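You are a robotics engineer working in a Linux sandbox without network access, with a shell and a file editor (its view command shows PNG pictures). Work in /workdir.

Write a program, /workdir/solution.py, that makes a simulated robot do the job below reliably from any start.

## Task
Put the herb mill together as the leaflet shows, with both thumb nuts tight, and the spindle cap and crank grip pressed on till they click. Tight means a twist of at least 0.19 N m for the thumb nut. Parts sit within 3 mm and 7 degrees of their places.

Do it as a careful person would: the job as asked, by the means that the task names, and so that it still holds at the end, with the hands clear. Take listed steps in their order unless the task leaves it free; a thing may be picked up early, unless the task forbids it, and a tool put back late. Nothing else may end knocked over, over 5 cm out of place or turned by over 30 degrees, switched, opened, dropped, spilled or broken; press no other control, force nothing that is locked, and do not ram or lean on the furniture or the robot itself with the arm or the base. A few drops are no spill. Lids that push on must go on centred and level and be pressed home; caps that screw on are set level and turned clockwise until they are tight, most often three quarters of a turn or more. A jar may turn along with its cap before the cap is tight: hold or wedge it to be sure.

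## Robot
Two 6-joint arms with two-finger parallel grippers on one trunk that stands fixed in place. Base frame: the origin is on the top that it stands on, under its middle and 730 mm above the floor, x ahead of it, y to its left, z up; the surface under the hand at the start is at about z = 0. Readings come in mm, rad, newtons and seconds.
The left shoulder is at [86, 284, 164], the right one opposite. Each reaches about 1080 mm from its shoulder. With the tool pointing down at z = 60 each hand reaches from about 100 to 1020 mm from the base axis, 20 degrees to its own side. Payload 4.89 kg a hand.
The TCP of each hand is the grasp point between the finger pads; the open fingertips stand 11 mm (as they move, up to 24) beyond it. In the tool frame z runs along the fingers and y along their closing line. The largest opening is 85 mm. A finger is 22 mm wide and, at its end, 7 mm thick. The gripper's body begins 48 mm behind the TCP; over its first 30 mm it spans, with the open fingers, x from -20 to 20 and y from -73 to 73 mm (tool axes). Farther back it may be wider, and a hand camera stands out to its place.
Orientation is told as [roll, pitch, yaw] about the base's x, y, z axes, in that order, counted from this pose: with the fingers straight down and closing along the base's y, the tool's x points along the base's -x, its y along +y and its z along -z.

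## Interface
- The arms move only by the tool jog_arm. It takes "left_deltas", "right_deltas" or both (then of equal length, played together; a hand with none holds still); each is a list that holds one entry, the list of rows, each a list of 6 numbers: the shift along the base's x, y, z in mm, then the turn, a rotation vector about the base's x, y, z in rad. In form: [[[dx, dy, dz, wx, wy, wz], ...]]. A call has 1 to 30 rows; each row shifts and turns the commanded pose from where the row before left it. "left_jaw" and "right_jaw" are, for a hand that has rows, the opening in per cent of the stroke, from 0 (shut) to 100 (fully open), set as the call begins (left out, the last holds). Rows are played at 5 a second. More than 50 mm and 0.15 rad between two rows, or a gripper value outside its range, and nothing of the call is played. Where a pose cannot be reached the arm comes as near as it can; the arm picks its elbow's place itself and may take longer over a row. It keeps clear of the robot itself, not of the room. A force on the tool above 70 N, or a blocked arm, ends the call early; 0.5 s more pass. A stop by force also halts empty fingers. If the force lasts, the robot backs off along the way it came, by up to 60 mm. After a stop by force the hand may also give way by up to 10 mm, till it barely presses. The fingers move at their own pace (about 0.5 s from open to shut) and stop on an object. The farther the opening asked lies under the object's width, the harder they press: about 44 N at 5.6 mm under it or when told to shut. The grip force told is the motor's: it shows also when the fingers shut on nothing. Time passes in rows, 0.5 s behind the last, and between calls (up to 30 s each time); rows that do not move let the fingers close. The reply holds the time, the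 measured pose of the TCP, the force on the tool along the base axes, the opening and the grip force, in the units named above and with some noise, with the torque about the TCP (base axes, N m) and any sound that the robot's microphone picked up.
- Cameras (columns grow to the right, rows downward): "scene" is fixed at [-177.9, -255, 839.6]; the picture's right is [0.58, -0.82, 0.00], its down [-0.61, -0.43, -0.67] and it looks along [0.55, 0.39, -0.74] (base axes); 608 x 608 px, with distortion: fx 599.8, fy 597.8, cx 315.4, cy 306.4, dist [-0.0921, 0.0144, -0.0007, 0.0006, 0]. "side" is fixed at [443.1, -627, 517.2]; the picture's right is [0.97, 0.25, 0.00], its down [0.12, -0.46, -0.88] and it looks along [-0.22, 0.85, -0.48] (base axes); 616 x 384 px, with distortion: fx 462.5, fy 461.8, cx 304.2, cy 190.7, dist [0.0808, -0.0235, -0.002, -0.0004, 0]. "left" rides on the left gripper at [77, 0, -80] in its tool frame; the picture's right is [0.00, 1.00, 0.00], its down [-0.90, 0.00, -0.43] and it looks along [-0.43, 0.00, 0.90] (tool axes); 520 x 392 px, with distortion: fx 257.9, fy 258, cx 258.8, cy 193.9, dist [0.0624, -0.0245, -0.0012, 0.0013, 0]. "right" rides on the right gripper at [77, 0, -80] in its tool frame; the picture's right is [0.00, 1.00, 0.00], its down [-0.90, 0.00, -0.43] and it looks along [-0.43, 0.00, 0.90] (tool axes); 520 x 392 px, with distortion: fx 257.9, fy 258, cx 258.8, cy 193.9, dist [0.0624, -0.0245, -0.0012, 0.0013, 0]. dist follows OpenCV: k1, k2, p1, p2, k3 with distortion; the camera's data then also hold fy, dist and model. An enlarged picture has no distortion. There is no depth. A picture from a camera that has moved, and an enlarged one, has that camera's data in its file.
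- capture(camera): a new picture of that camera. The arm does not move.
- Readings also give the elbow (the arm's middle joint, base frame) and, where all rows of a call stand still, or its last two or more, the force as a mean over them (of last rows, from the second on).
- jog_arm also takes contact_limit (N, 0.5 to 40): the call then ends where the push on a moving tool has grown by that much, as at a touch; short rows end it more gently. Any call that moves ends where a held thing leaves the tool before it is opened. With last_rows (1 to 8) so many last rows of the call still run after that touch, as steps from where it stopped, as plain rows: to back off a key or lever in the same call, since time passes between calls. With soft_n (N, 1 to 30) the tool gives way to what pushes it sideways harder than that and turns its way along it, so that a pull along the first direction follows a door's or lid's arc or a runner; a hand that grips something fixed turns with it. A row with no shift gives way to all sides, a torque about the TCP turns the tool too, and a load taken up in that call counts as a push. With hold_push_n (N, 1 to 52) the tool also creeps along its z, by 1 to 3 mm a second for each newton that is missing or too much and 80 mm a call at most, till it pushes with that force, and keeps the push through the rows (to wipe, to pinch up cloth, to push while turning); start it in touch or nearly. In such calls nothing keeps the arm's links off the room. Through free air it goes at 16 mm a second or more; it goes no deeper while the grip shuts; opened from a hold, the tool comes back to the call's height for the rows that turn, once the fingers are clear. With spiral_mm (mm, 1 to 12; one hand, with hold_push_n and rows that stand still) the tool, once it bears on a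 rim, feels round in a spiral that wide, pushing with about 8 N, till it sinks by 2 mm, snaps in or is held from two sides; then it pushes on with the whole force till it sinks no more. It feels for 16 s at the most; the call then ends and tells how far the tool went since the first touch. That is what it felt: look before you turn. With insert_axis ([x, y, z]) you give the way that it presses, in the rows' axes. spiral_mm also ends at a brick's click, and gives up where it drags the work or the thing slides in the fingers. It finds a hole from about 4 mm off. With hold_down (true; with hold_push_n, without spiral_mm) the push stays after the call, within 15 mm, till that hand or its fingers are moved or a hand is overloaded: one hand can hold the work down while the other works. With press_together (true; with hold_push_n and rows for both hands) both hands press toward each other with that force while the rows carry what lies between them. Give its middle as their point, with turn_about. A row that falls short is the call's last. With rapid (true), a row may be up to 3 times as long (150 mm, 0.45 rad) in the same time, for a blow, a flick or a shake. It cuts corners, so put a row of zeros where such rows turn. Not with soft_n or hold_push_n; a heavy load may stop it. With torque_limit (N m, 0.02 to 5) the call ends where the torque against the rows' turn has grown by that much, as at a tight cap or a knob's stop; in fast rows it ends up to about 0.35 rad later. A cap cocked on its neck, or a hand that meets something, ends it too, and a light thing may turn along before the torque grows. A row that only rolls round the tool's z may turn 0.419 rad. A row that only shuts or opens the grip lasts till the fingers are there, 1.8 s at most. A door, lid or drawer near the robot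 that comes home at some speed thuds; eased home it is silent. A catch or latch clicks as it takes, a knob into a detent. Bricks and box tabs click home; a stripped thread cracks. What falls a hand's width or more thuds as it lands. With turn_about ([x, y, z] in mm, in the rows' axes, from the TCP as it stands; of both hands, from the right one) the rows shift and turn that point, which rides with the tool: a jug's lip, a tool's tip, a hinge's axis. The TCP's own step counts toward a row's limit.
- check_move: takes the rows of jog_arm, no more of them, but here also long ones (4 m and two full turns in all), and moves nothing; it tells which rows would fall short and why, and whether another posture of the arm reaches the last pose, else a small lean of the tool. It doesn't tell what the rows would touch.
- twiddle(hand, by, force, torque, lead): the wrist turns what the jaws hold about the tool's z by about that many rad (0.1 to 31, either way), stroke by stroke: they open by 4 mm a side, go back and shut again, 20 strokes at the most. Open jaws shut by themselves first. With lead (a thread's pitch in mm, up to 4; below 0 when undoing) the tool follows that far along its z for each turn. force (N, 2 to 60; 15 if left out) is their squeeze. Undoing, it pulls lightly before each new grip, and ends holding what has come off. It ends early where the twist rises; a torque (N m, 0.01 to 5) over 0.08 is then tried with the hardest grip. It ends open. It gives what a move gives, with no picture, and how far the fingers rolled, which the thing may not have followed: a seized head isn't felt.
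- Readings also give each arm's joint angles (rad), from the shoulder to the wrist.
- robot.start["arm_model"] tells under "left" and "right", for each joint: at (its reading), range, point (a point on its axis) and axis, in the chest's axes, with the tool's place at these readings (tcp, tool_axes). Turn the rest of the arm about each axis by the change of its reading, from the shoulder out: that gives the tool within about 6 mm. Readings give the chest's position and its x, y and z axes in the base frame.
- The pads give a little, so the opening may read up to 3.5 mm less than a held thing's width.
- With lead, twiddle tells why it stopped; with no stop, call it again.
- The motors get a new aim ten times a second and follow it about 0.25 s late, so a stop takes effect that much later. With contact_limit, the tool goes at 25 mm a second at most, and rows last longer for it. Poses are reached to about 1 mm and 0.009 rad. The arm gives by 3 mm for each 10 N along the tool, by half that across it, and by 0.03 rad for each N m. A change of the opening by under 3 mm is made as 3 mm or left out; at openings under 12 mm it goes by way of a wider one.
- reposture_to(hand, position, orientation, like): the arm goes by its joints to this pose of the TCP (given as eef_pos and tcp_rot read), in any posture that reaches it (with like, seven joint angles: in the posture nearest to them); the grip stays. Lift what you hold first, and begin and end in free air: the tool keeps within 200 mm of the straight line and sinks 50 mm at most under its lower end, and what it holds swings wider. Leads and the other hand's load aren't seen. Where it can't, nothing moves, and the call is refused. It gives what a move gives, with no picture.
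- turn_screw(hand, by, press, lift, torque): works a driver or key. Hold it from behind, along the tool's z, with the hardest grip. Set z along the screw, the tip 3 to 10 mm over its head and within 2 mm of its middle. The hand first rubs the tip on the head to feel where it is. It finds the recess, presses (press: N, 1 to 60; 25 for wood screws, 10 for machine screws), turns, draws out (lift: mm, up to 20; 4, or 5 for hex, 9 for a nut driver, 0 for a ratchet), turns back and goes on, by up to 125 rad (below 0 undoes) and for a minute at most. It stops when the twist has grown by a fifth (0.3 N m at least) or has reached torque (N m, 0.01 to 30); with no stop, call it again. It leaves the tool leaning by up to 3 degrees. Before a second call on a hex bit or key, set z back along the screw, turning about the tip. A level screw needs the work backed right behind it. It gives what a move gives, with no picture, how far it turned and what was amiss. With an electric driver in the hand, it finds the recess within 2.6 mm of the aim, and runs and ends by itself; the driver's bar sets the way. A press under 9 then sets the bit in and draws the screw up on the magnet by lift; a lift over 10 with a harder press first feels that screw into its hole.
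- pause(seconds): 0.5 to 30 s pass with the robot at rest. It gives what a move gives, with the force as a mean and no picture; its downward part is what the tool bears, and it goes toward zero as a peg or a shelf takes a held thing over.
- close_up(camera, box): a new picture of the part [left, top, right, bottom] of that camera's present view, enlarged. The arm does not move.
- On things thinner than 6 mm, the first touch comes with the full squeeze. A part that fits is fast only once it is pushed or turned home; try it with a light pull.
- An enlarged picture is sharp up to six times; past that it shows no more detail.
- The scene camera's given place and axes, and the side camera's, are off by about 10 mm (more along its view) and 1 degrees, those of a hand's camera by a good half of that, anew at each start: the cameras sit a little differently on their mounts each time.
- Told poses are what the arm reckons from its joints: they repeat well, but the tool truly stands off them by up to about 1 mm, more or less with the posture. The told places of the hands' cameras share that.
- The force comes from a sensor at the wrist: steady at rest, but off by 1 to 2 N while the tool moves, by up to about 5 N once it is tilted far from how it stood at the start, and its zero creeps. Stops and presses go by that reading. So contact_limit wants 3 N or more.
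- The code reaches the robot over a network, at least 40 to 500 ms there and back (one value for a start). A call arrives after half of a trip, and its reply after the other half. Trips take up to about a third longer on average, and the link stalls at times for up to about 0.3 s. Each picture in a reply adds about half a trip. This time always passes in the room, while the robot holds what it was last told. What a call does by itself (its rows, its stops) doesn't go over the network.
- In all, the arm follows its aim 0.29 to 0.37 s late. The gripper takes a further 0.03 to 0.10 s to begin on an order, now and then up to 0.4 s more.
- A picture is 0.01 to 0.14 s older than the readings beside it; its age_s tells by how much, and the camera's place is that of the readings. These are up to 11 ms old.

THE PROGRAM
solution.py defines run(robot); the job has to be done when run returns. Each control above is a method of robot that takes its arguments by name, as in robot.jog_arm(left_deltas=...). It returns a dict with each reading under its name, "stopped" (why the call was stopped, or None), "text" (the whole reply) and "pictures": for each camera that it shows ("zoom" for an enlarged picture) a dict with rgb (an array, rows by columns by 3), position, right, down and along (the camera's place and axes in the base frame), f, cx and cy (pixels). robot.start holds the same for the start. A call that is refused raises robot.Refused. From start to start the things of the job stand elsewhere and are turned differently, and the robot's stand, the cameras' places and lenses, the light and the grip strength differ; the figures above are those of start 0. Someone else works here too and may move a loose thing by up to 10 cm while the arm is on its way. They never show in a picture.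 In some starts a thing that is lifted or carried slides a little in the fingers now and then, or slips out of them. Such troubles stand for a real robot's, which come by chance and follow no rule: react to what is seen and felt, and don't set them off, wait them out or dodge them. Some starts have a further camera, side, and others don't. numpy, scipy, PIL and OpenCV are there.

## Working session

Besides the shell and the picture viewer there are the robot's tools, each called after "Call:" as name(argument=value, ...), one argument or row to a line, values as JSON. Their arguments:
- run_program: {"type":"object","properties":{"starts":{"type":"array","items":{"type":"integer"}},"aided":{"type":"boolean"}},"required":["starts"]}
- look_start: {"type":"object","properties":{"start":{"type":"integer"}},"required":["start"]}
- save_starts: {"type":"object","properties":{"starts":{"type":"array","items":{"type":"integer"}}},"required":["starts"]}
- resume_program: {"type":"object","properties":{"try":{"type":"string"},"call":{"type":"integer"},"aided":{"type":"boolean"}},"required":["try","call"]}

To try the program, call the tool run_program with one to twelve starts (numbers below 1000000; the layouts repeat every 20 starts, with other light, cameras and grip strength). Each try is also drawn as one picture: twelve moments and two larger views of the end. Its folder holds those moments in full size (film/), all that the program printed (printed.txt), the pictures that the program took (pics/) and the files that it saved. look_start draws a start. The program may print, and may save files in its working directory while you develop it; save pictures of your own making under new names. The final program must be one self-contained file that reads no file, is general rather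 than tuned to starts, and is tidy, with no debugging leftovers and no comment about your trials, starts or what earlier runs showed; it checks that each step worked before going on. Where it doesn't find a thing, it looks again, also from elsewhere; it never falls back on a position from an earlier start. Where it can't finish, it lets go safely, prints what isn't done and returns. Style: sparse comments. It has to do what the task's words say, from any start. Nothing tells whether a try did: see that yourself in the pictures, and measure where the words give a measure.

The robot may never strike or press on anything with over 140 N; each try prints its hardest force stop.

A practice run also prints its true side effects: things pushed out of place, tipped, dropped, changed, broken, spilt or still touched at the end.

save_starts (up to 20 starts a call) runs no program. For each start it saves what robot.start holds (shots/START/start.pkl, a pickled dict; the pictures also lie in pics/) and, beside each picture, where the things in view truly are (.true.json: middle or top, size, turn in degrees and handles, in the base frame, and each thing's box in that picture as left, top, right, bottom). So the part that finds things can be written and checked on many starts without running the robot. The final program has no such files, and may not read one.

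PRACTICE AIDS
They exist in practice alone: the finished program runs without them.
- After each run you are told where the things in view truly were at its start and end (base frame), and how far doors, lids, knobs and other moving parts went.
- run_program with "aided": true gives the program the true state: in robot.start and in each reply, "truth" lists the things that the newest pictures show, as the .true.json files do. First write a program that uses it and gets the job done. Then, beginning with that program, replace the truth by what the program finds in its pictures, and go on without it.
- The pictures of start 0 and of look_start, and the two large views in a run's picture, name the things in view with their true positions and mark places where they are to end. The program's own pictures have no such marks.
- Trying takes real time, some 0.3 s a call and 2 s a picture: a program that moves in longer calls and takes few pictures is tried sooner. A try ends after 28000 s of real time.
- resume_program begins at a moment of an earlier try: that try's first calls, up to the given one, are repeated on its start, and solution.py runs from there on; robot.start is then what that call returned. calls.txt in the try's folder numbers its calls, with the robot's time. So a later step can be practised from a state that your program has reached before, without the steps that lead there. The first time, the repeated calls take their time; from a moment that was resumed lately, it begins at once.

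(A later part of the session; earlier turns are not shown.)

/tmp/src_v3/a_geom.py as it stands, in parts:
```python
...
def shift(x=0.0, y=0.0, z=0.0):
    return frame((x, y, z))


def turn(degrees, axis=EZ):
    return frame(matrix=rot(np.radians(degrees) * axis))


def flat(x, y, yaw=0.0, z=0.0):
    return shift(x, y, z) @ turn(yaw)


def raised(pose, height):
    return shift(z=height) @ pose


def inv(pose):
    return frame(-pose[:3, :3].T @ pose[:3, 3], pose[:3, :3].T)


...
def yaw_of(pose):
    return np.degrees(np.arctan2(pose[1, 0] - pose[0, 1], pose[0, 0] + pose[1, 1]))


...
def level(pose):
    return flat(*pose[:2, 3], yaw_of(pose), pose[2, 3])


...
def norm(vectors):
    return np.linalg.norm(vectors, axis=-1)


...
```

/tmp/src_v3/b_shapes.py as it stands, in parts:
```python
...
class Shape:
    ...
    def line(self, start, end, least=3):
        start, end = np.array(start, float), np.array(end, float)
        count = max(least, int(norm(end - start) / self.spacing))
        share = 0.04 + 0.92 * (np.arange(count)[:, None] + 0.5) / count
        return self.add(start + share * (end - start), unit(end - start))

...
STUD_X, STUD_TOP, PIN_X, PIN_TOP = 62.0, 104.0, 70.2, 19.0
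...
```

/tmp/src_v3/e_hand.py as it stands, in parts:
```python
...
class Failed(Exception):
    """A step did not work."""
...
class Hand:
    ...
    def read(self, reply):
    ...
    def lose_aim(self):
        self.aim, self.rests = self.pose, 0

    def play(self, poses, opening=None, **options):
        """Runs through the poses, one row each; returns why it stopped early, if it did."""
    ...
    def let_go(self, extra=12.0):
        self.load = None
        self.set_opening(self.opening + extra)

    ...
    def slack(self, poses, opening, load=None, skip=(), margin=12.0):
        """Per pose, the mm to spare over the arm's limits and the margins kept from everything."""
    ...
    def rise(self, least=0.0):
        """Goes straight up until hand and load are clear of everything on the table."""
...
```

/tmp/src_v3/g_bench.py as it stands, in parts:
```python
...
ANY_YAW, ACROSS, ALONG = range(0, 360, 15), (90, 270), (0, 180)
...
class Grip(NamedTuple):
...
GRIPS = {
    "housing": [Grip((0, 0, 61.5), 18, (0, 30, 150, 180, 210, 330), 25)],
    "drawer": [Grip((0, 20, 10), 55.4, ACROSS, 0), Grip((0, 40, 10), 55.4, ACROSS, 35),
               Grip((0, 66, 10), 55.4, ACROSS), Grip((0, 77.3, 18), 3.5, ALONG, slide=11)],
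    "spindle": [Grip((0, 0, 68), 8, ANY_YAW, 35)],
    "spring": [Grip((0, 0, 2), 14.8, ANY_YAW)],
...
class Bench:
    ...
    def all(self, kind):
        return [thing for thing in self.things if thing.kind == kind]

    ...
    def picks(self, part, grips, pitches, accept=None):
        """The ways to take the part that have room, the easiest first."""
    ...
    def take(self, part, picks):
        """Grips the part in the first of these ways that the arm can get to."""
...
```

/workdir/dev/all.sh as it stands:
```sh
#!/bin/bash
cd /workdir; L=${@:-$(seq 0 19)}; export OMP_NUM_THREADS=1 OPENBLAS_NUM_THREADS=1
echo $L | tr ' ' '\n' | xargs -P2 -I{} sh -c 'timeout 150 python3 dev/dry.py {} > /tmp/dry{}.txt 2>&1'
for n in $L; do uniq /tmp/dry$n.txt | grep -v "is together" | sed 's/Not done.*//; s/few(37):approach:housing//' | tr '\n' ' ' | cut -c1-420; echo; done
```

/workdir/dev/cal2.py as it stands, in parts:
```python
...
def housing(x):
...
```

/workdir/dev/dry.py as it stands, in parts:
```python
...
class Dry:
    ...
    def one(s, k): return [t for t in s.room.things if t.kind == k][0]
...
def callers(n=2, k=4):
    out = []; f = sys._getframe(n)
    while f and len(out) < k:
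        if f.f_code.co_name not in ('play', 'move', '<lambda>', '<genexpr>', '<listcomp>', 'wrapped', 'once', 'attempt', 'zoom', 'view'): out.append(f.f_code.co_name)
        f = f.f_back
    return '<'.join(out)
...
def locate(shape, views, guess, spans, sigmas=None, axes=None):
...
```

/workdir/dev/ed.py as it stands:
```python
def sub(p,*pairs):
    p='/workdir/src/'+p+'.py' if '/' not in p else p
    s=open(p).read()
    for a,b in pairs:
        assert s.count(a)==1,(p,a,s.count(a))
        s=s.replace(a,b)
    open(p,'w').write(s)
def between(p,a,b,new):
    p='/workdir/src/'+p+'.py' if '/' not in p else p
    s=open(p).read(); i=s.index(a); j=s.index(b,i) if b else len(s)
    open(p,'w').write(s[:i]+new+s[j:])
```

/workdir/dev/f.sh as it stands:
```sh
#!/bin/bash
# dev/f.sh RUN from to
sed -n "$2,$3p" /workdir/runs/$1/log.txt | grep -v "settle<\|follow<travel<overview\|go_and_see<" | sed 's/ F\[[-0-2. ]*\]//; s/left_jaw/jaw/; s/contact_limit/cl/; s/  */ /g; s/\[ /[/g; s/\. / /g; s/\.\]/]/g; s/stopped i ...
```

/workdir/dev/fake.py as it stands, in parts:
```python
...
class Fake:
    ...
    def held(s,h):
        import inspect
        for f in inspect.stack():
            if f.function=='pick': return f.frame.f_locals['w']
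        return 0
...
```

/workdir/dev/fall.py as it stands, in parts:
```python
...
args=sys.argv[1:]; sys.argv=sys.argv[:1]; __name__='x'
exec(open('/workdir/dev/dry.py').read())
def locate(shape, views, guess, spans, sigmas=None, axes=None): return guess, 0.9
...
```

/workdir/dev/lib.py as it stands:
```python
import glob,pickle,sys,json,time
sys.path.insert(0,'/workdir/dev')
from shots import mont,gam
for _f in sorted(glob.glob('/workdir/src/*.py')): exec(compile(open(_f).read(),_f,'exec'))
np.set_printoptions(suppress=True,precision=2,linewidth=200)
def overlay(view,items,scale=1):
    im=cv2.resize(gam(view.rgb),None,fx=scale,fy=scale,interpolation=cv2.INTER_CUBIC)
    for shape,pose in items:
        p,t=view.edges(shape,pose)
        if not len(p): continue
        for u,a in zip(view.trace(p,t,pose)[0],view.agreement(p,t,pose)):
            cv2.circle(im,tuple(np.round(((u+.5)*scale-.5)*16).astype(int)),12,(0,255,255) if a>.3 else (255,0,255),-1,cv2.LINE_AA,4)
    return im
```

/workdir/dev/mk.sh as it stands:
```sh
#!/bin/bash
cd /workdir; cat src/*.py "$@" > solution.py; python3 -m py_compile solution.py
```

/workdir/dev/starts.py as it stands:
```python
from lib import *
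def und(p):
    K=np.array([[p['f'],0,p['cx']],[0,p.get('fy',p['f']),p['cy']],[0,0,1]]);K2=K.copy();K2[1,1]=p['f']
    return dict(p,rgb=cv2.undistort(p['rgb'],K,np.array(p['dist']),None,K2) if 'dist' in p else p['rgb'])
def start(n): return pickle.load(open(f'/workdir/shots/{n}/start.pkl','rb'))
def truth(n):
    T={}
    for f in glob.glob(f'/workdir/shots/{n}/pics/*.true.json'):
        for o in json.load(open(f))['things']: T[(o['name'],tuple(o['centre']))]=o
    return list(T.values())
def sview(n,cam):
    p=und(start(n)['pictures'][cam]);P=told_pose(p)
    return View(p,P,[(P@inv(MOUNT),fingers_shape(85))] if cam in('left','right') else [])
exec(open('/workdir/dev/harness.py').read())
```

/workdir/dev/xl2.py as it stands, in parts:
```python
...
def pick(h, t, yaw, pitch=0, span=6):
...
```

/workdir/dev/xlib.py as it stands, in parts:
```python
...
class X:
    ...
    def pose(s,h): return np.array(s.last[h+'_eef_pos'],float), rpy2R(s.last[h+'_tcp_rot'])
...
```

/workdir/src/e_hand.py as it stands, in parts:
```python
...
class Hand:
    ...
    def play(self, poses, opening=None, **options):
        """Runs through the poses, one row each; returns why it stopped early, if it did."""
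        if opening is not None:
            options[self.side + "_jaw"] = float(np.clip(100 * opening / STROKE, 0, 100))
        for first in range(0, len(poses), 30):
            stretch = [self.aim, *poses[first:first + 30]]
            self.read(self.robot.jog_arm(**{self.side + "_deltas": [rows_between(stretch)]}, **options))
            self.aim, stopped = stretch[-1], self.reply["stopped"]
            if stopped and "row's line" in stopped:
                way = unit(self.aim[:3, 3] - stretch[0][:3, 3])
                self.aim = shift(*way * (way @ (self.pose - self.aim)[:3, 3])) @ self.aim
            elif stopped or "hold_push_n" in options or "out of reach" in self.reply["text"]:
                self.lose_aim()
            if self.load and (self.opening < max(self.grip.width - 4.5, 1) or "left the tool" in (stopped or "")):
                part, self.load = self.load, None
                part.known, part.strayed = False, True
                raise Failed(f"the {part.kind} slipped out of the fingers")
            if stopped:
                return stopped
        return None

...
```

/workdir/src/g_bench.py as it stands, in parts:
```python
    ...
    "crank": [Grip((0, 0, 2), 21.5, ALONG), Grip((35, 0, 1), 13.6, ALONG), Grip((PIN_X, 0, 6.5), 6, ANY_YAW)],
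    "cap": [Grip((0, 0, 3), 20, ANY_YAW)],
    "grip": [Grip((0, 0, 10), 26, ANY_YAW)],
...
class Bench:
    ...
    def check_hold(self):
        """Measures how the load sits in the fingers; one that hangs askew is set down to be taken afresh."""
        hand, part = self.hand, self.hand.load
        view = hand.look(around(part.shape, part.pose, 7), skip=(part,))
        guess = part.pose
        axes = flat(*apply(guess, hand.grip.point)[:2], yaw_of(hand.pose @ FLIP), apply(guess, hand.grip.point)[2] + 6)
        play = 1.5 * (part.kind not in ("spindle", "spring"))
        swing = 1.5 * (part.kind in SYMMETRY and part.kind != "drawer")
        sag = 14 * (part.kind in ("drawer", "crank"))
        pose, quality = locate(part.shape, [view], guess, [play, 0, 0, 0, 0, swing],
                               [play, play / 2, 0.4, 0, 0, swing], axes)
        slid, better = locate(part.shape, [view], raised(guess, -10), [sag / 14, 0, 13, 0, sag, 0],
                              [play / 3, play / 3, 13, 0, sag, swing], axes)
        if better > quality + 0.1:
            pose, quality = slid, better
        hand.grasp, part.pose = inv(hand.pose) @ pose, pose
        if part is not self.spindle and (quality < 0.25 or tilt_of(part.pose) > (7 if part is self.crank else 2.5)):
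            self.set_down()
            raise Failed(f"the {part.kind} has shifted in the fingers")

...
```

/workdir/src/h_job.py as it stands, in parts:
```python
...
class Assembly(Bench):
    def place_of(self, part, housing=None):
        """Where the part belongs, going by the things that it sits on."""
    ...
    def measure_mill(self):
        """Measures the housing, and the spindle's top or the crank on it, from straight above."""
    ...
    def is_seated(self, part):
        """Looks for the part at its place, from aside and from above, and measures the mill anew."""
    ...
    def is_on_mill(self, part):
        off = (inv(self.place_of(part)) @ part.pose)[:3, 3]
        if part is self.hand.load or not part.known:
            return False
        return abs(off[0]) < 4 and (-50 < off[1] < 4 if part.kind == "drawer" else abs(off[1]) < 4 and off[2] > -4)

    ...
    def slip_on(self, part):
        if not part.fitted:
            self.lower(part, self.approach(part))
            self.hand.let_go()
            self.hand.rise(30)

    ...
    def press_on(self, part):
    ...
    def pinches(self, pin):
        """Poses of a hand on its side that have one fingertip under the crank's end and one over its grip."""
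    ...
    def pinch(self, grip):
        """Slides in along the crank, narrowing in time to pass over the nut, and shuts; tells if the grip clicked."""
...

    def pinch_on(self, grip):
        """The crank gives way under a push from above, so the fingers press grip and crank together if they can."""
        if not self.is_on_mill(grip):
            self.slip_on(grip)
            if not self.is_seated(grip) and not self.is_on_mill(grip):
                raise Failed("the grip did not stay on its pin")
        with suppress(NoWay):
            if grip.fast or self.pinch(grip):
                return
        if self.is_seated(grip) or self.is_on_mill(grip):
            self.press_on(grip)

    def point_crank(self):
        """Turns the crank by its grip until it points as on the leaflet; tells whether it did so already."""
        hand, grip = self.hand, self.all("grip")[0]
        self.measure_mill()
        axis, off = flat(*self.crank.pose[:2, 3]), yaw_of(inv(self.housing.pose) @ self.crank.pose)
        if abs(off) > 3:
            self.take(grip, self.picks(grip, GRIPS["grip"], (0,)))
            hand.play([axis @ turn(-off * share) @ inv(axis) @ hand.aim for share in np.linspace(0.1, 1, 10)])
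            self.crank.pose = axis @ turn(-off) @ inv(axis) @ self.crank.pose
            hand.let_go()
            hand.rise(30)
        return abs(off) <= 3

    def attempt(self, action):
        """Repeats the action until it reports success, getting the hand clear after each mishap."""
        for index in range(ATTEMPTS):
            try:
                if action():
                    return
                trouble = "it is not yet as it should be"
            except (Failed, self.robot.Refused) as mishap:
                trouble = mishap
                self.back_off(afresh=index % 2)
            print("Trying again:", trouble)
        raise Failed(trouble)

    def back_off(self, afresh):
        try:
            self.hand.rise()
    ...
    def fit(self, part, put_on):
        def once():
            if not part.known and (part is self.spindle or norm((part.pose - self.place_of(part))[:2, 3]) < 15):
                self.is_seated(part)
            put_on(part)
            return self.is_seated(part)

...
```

```bash
cd /workdir && n=$(grep -n '== pinch grip' runs/043_start27/log.txt | head -1 | cut -d: -f1); dev/f.sh 043_start27 $((n)) $((n+14)) 170; for r in runs/04[345]_*; do grep -A12 '== pinch grip' $r/log.txt | grep 'pinch<pinch_on.*jaw=0' | sed 's/.* l \[/[/; s/  */ /g' | cut -c1-110; done | awk '{print $(NF-7),$(NF-6),$(NF-5),$(NF-4),$(NF-3),$(NF-2),$(NF-1),$NF}' | grep -vc snap; sed -n 1,200p dev/dry.py | cut -c1-220 | head -90
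```

```text
== pinch grip
#627 t1012 follow<travel<pinch l [337.3 -38.5 151.2] [90 0 -7] w50.6 g0 jaw=58.8 
#628 t1014 follow<travel<pinch l [337.3 -38.6 151.3] [90 0 -7] w50.6 g0 jaw=58.8 
#632 t1019 pinch<pinch_on<fit l [339.9 -12.2 151.5] [90 0 -7] w50.6 g0 cl=5 
#633 t1021 pinch<pinch_on<fit l [339.8 -12.3 153.3] [90 0 -7] w43.2 g0 jaw=50.6 
#634 t1022 pinch<pinch_on<fit l [340.1 -9.4 153.4] [90 0 -7] w43.2 g0 cl=8  TOUCH
 TRUTH grip [343.0, 14.0, 155.0] yaw 74.0 tilt 2 z [139.0, 171.0]
#635 t1024 pinch<pinch_on<fit l [336.4 -38.1 154.3] [90 0 -7] w43.2 g0 
== is_seated grip
#637 t1028 follow<travel<go_and_see l [346.2 9.3 239.4] [0 -0 -7] w85.1 g0 jaw=100 
#641 t1031 follow<travel<go_and_see l [388.4 76.5 183.1] [-0 20 -7] w85.1 g0 jaw=100 
1
"""dry run with perfect vision and a kinematic robot: python3 dev/dry.py [-v] n..."""
import sys, io, contextlib
sys.path.insert(0, '/workdir/dev')
exec(open('/workdir/dev/lib.py').read()); exec(open('/workdir/dev/starts.py').read().replace('from lib import *', ''))
import traceback
VERB = '-v' in sys.argv
def scatter(room, rng):
    D = pickle.load(open('/workdir/dev/kinds.pkl', 'rb'))
    old = room.things; room.things = [t for t in old if t.kind == 'packet']
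    order = ['housing', 'stand', 'drawer', 'hopper', 'crank', 'ring', 'cone', 'grip', 'nut', 'cap', 'spring']
    for t in sorted([t for t in old if t.kind in order], key=lambda t: order.index(t.kind)):
        for k in range(5000):
            x, y, wall = D[t.kind][rng.integers(len(D[t.kind]))][:3]
            t.pose = flat(*rng.normal((x, y - wall + room.left_wall), 35), rng.uniform(-180, 180)); b = placed(t.pose, t.shape.balls); d = norm(b[:, :2] - (60, 420)) - b[:, 3]
            if (room.thing_gaps(b) > (10 if t.kind == 'hopper' else 22) and room.fixed_gaps(b) > (55 if t.kind in ('drawer', 'cone', 'spring') else 23) and d.min() > dict(housing=145, drawer=85).get(t.kind, 120) and norm
                and (room.left_wall - b[:, 1] - b[:, 3]).min() > 55 and norm(t.pose[:2, 3]) > (175 if t.kind == 'housing' else 95) and norm(b[:, :2] - (60, -420)).min() > 120 and t.pose[0, 3] < room.far_wall - 100): brea
        room.things.append(t)
        if t.kind == 'stand': room.things.append(Thing('spindle', raised(t.pose, 4)))
class Dry:
    class Refused(Exception): pass
    def __init__(s, n):
        seed = n; n = n % 20; s.start = start(n); T = truth(n); s.room = room_from_truth(T); s.r = {k: v for k, v in s.start.items() if k not in ('pictures', 'arm_model')}
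        s.r['text'] = ''; s.r['stopped'] = None; s.held = None; s.calls = 0; s.notes = []; s.worst = (99, '')
        s.P = {h: frame(s.r[h + '_eef_pos'], Rotation.from_euler('xyz', s.r[h + '_tcp_rot']).as_matrix() @ DOWN) for h in ('left', 'right')}
        s.home = {id(t): t.pose.copy() for t in s.room.things}; s.tw = 0
        if not any(t.kind == 'stand' for t in s.room.things): s.room.things.append(Thing('stand', raised(s.one('spindle').pose, -4)))
        for o in T:
            if 'packet' in o['name']: s.room.things.append(Thing('packet', flat(*o['centre'][:2], 0)))
        if seed >= 20: scatter(s.room, np.random.default_rng(seed))
    def one(s, k): return [t for t in s.room.things if t.kind == k][0]
    def jog_arm(s, **k):
        r = s.r = dict(s.r); s.calls += 1; r['text'] = ''; r['stopped'] = None
        for h in ('left', 'right'):
            if h + '_deltas' not in k: continue
            rows = k[h + '_deltas'][0]; assert 1 <= len(rows) <= 30
            if h + '_jaw' in k:
                w = k[h + '_jaw'] * .85
                if callers(2, 1) == 'pinch' and w == 0: w = 35.5
                elif w == 0 and h == 'left' and not s.held:
                    tip = apply(s.P[h], (0, 0, 20))
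                    c = [(norm(apply(t.pose, g.point) - tip), i, g) for i, t in enumerate(s.room.things) for g in GRIPS.get(t.kind, ())]
                    d, i, g = min(c)
                    if s.room.things[i].kind == 'nut' and callers(2, 2) == 'set_opening<regrip': w = g.width
                    elif d < 18: s.held = s.room.things[i]; s.g = inv(s.P[h]) @ s.held.pose; w = g.width
                elif s.held and h == 'left' and w > r['left_gripper_width']:
                    t = s.held; s.held = None; H = s.one('housing').pose; loc = (inv(H) @ t.pose)[:3, 3]
                    if t.kind != 'housing' and loc[2] > 6:
                        x, y, z = SEATS[t.kind].place
                        t.pose = t.pose.copy(); t.pose[2, 3] = z
                        if t.kind == 'drawer': t.pose = H @ shift(x, y, z)
                    else: t.pose = flat(*t.pose[:2, 3], yaw_of(t.pose))
                r[h + '_gripper_width'] = w
            for w in np.array(rows):
                assert norm(w[:3]) <= 50 and norm(w[3:]) <= .15, w
                s.P[h] = frame(s.P[h][:3, 3] + w[:3], rot(w[3:]) @ s.P[h][:3, :3])
                if s.held and h == 'left': s.held.pose = s.P[h] @ s.g
            r[h + '_eef_pos'] = list(s.P[h][:3, 3]); r[h + '_tcp_rot'] = list(Rotation.from_matrix(s.P[h][:3, :3] @ DOWN).as_euler('xyz'))
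            r['clock'] = round(r['clock'] + len(rows) * .2 + .9, 1)
            if 'hold_push_n' in k or callers(2, 1) == 'pinch' and k.get('left_jaw') == 0:
                r['text'] = 'heard: snap'
                if callers(2, 1) == 'pinch':
                    t = s.P[h][:3, 2]; s.notes.append(f"PINCH lean{tilt_of(s.P[h] @ FLIP):.0f} head{wrap(np.degrees(np.arctan2(-t[1], -t[0])) - yaw_of(s.one('crank').pose)):.0f}")
                elif s.held and s.held.kind == 'grip': s.notes.append('NOPINCH')
            if 'torque_limit' in k: r['stopped'] = 'torque'
            r['left_moment'] = [0, 0, .35 * (callers(2, 1) == 'tighten')]
            if VERB: print('   ', s.calls, callers(), s.P[h][:3, 3], np.degrees(r[h + '_tcp_rot']).round(), r[h + '_gripper_width'])
        return r
    def check_move(s, **k): return dict(text='every row is in reach')
    def twiddle(s, **k):
        s.tw += 1; return dict(s.r, stopped='the twist at the wrist rose to the torque asked for')
    def pause(s, **k): return s.r
    def close_up(s, camera, box):
        C = s.P[camera] @ shift(77, 0, -80) @ turn(-25.51, EY) @ turn(90); z = 520 / (box[2] - box[0])
        return dict(s.r, text='', pictures=dict(zoom=dict(rgb=IMG, position=C[:3, 3], right=C[:3, 0], down=C[:3, 1], along=C[:3, 2], f=258 * z, cx=(258.8 - box[0]) * z, cy=(193.9 - box[1]) * z)))
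IMG = np.zeros((392, 520, 3), np.uint8)
def callers(n=2, k=4):
    out = []; f = sys._getframe(n)
    while f and len(out) < k:
        if f.f_code.co_name not in ('play', 'move', '<lambda>', '<genexpr>', '<listcomp>', 'wrapped', 'once', 'attempt', 'zoom', 'view'): out.append(f.f_code.co_name)
        f = f.f_back
    return '<'.join(out)
NAMES = {id(v): k for k, v in SHAPES.items()}
def _vinit(self, picture, pose, blockers=()):
    self.rgb, self.pose, self.blockers = picture["rgb"], pose, list(blockers)
    self.focal, self.centre = picture["f"], np.array([picture["cx"], picture["cy"]]); self.size = np.array(self.rgb.shape[1::-1])
View.__init__ = _vinit
def locate(shape, views, guess, spans, sigmas=None, axes=None):
    kind = NAMES.get(id(shape))
    if kind is None: return guess, 1.0
    t = min([t for t in R.room.things if t.kind == kind], key=lambda t: norm((t.pose - guess)[:3, 3]))
```

```bash
cd /workdir && cat > /tmp/e3.py <<'E'
import sys; sys.path.insert(0,'/workdir/dev')
from ed import *
between('h_job','    def pinch_on(self, grip):','    def attempt(self, action):','''    def pinch_on(self, grip):
        """The crank gives way under a push from above, so the fingers press grip and crank together if they can."""
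        if not self.is_on_mill(grip):
            self.slip_on(grip)
            self.check_on_mill(grip)
        for elsewhere in (False, True):
            with suppress(NoWay):
                if elsewhere:
                    self.turn_crank(max((-135, -90, -45, 45, 90, 135, 180), key=self.room_to_pinch))
                if grip.fast or self.pinch(grip):
                    return
            self.check_on_mill(grip)
        self.press_on(grip)

    def check_on_mill(self, part):
        if not self.is_seated(part) and not self.is_on_mill(part):
            raise Failed(f"the {part.kind} did not stay on")

    def room_to_pinch(self, swing):
        return min(len(self.pinches(level(self.crank.pose) @ turn(swing) @ shift(PIN_X))), 30) - abs(swing) / 45

    def turn_crank(self, swing):
        hand, crank, grip = self.hand, self.crank, self.all("grip")[0]
        axis = flat(*crank.pose[:2, 3])
        arc = np.array([axis @ turn(angle) @ inv(axis) for angle in np.linspace(0, swing, 6 + int(abs(swing) / 3))])
        self.take(grip, self.picks(grip, GRIPS["grip"], (0,), lambda pick: hand.slack(
            arc @ pick.pose, pick.opening, skip=(grip, crank), margin=3).min() > 0))
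        before = grip.pose
        hand.play(list(arc @ hand.aim), contact_limit=10)
        crank.pose = level(grip.pose @ inv(before)) @ crank.pose
        hand.let_go()
        hand.rise(30)
        self.measure_mill()

    def point_crank(self):
        """Makes the crank point as on the leaflet."""
        if abs(yaw_of(inv(self.housing.pose) @ self.crank.pose)) > 3:
            self.turn_crank(yaw_of(inv(self.crank.pose) @ self.housing.pose))
        return abs(yaw_of(inv(self.housing.pose) @ self.crank.pose)) <= 3

''')
sub('h_job',
("""            if not part.known and (part is self.spindle or norm((part.pose - self.place_of(part))[:2, 3]) < 15):
                self.is_seated(part)
""","""            near = norm((part.pose - self.place_of(part))[:2, 3]) < 15
            if near and part is not self.hand.load or part is self.spindle and not part.known:
                self.is_seated(part)
"""))
sub('g_bench',
("""        sag = 14 * (part.kind in ("drawer", "crank"))
""",""),
("""        slid, better = locate(part.shape, [view], raised(guess, -10), [sag / 14, 0, 13, 0, sag, 0],
                              [play / 3, play / 3, 13, 0, sag, swing], axes)
""","""        slid, better = locate(part.shape, [view], raised(guess, -8), [2 * play, 0, 15, 0, 9 * play, 0],
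                              [play, play / 3, 15, 0, 9 * play, swing], axes)
"""),
('"cap": [Grip((0, 0, 3), 20, ANY_YAW)]','"cap": [Grip((0, 0, 4), 20, ANY_YAW)]'))
sub('e_hand',
("""        for first in range(0, len(poses), 30):
            stretch = [self.aim, *poses[first:first + 30]]
""","""        while len(poses):
            stretch, poses = [self.aim, *poses[:30]], list(poses[30:])
"""),
("""                self.lose_aim()
            if self.load and""","""                self.lose_aim()
                poses[:1] = self.line(self.aim, poses[0]) if poses else []
            if self.load and"""))
E
python3 /tmp/e3.py && dev/mk.sh && python3 - <<'E'
p='/workdir/dev/dry.py'; s=open(p).read()
if 'turn_crank' not in s:
    s=s.replace("""                if s.held and h == 'left': s.held.pose = s.P[h] @ s.g
""","""                if s.held and h == 'left': s.held.pose = s.P[h] @ s.g
                if callers(2, 1) == 'turn_crank':
                    c = s.one('crank'); d = (s.held.pose - c.pose)[:2, 3]; c.pose = flat(*c.pose[:2, 3], np.degrees(np.arctan2(d[1], d[0])), c.pose[2, 3])
            if callers(2, 1) == 'turn_crank': s.notes.append(f"TURN{yaw_of(inv(s.one('housing').pose) @ s.one('crank').pose):.0f}")
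""")
    s=s.replace("if callers(2, 1) == 'pinch' and w == 0: w = 35.5","if callers(2, 1) == 'pinch' and w == 0: w = 35.5\n                elif False: pass")
    s+="" 
    s=s.replace("IMG = np.zeros","""if '-p' in sys.argv:
    sys.argv.remove('-p'); _pinch = Assembly.pinch; Assembly.pinch = lambda s, g: _pinch(s, g) if abs(yaw_of(inv(s.housing.pose) @ s.crank.pose)) > 20 else False
IMG = np.zeros""")
    open(p,'w').write(s)
E
sed -i 's/dev\/dry.py {}/dev\/dry.py $FLAG {}/' dev/all.sh; FLAG=-p dev/all.sh | sed 's/The nut took.*N m.//; s/site.*TURN\(.*TURN\)/TURN\1/' | grep . | cut -c1-200
```

```text
--- 0     clock 626 calls 282 cpu 25 TURN57 TURN-0 
--- 1     clock 610 calls 277 cpu 22 pitch:ring:35 out:ring>260,200 pitch:drawer:15 out:drawer>290,320 pitch:cone:8 out:cone>470,350 pitch:grip:15 out:grip>440,-40 TURN45 PINCH lean90 head0 TURN0 
--- 2     clock 601 calls 285 cpu 26 TURN-45 PINCH lean90 head-50 TURN0 
--- 3  Trying again: there is no way to grip the grip Stopped while pointing the crank: there is no way to grip the grip.     clock 603 calls 278 cpu 25 TURN-75 TURN-90 PINCH lean90 head80 
--- 4     clock 718 calls 321 cpu 41 TURN-13 TURN0 
--- 5     clock 541 calls 253 cpu 18 pitch:drawer:35 out:drawer>320,-70 pitch:nut:8 out:nut>230,170 TURN-45 PINCH lean90 head40 TURN0 
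--- 6     clock 578 calls 256 cpu 19 pitch:ring:15 out:ring>170,170 out:cone>170,80 TURN-45 PINCH lean90 head10 TURN0 
--- 7     clock 568 calls 270 cpu 23 pitch:ring:25 out:ring>320,260 pitch:drawer:25 out:drawer>170,80 pitch:cone:45 out:cone>170,-130 pitch:spring:15 out:spring>320,350 TURN45 PINCH lean90 head-20 TUR
--- 8     clock 568 calls 270 cpu 21 pitch:ring:15 out:ring>440,290 pitch:drawer:15 out:drawer>260,230 out:nut>260,110 out:cone>230,20 TURN-45 PINCH lean90 head30 TURN0 
--- 9     clock 561 calls 262 cpu 21 pitch:ring:25 out:ring>440,350 pitch:drawer:25 out:drawer>230,-40 pitch:spring:15 out:spring>170,80 TURN45 PINCH lean90 head70 TURN0 
--- 10     clock 587 calls 266 cpu 22 pitch:drawer:25 out:drawer>470,350 pitch:nut:15 out:nut>290,260 pitch:cone:25 out:cone>200,80 TURN80 TURN163 TURN-180 PINCH lean90 head0 TURN-98 TURN-14 TURN-0 
--- 11     clock 675 calls 296 cpu 30 pitch:ring:15 out:ring>380,350 out:crank>200,50 pitch:drawer:15 out:drawer>260,260 out:cap>320,-70 pitch:spring:25 out:spring>170,-100 pitch:grip:25 out:grip>230,
--- 12     clock 547 calls 261 cpu 22 pitch:ring:25 out:ring>320,260 pitch:drawer:35 out:drawer>320,410 pitch:spring:25 out:spring>410,350 TURN-45 PINCH lean90 head30 TURN-0 
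--- 13     clock 621 calls 287 cpu 31 TURN-13 TURN0 
--- 14     clock 631 calls 278 cpu 32 out:hopper>380,-100 pitch:drawer:35 out:drawer>350,230 pitch:cone:25 out:cone>200,50 pitch:spring:8 out:spring>260,-10 TURN80 TURN163 TURN-180 PINCH lean90 head10
--- 15     clock 539 calls 253 cpu 19 pitch:ring:8 out:ring>260,200 out:spring>350,170 TURN45 PINCH lean90 head30 TURN0 
--- 16     clock 579 calls 257 cpu 20 pitch:ring:8 out:ring>290,320 pitch:crank:8 out:crank>290,-70 TURN-45 PINCH lean90 head10 TURN-0 
--- 17     clock 603 calls 272 cpu 25 pitch:drawer:8 out:drawer>380,410 pitch:nut:8 out:nut>290,20 pitch:cone:35 out:cone>380,20 pitch:spring:8 out:spring>320,320 TURN-45 PINCH lean90 head10 TURN0 
--- 18     clock 662 calls 292 cpu 28 TURN-45 PINCH lean90 head-20 TURN0 
--- 19     clock 554 calls 256 cpu 18 TURN-45 PINCH lean90 head0 TURN0 
```

```bash
cd /workdir && ls && wc -l src/*.py solution.py
```

```text
__pycache__
dev
pics
runs
shots
solution.py
src
start0
v
    84 src/a_geom.py
   252 src/b_shapes.py
   163 src/c_vision.py
   141 src/d_room.py
   290 src/e_hand.py
   135 src/f_survey.py
   333 src/g_bench.py
   552 src/h_job.py
  1950 solution.py
  3900 total
```

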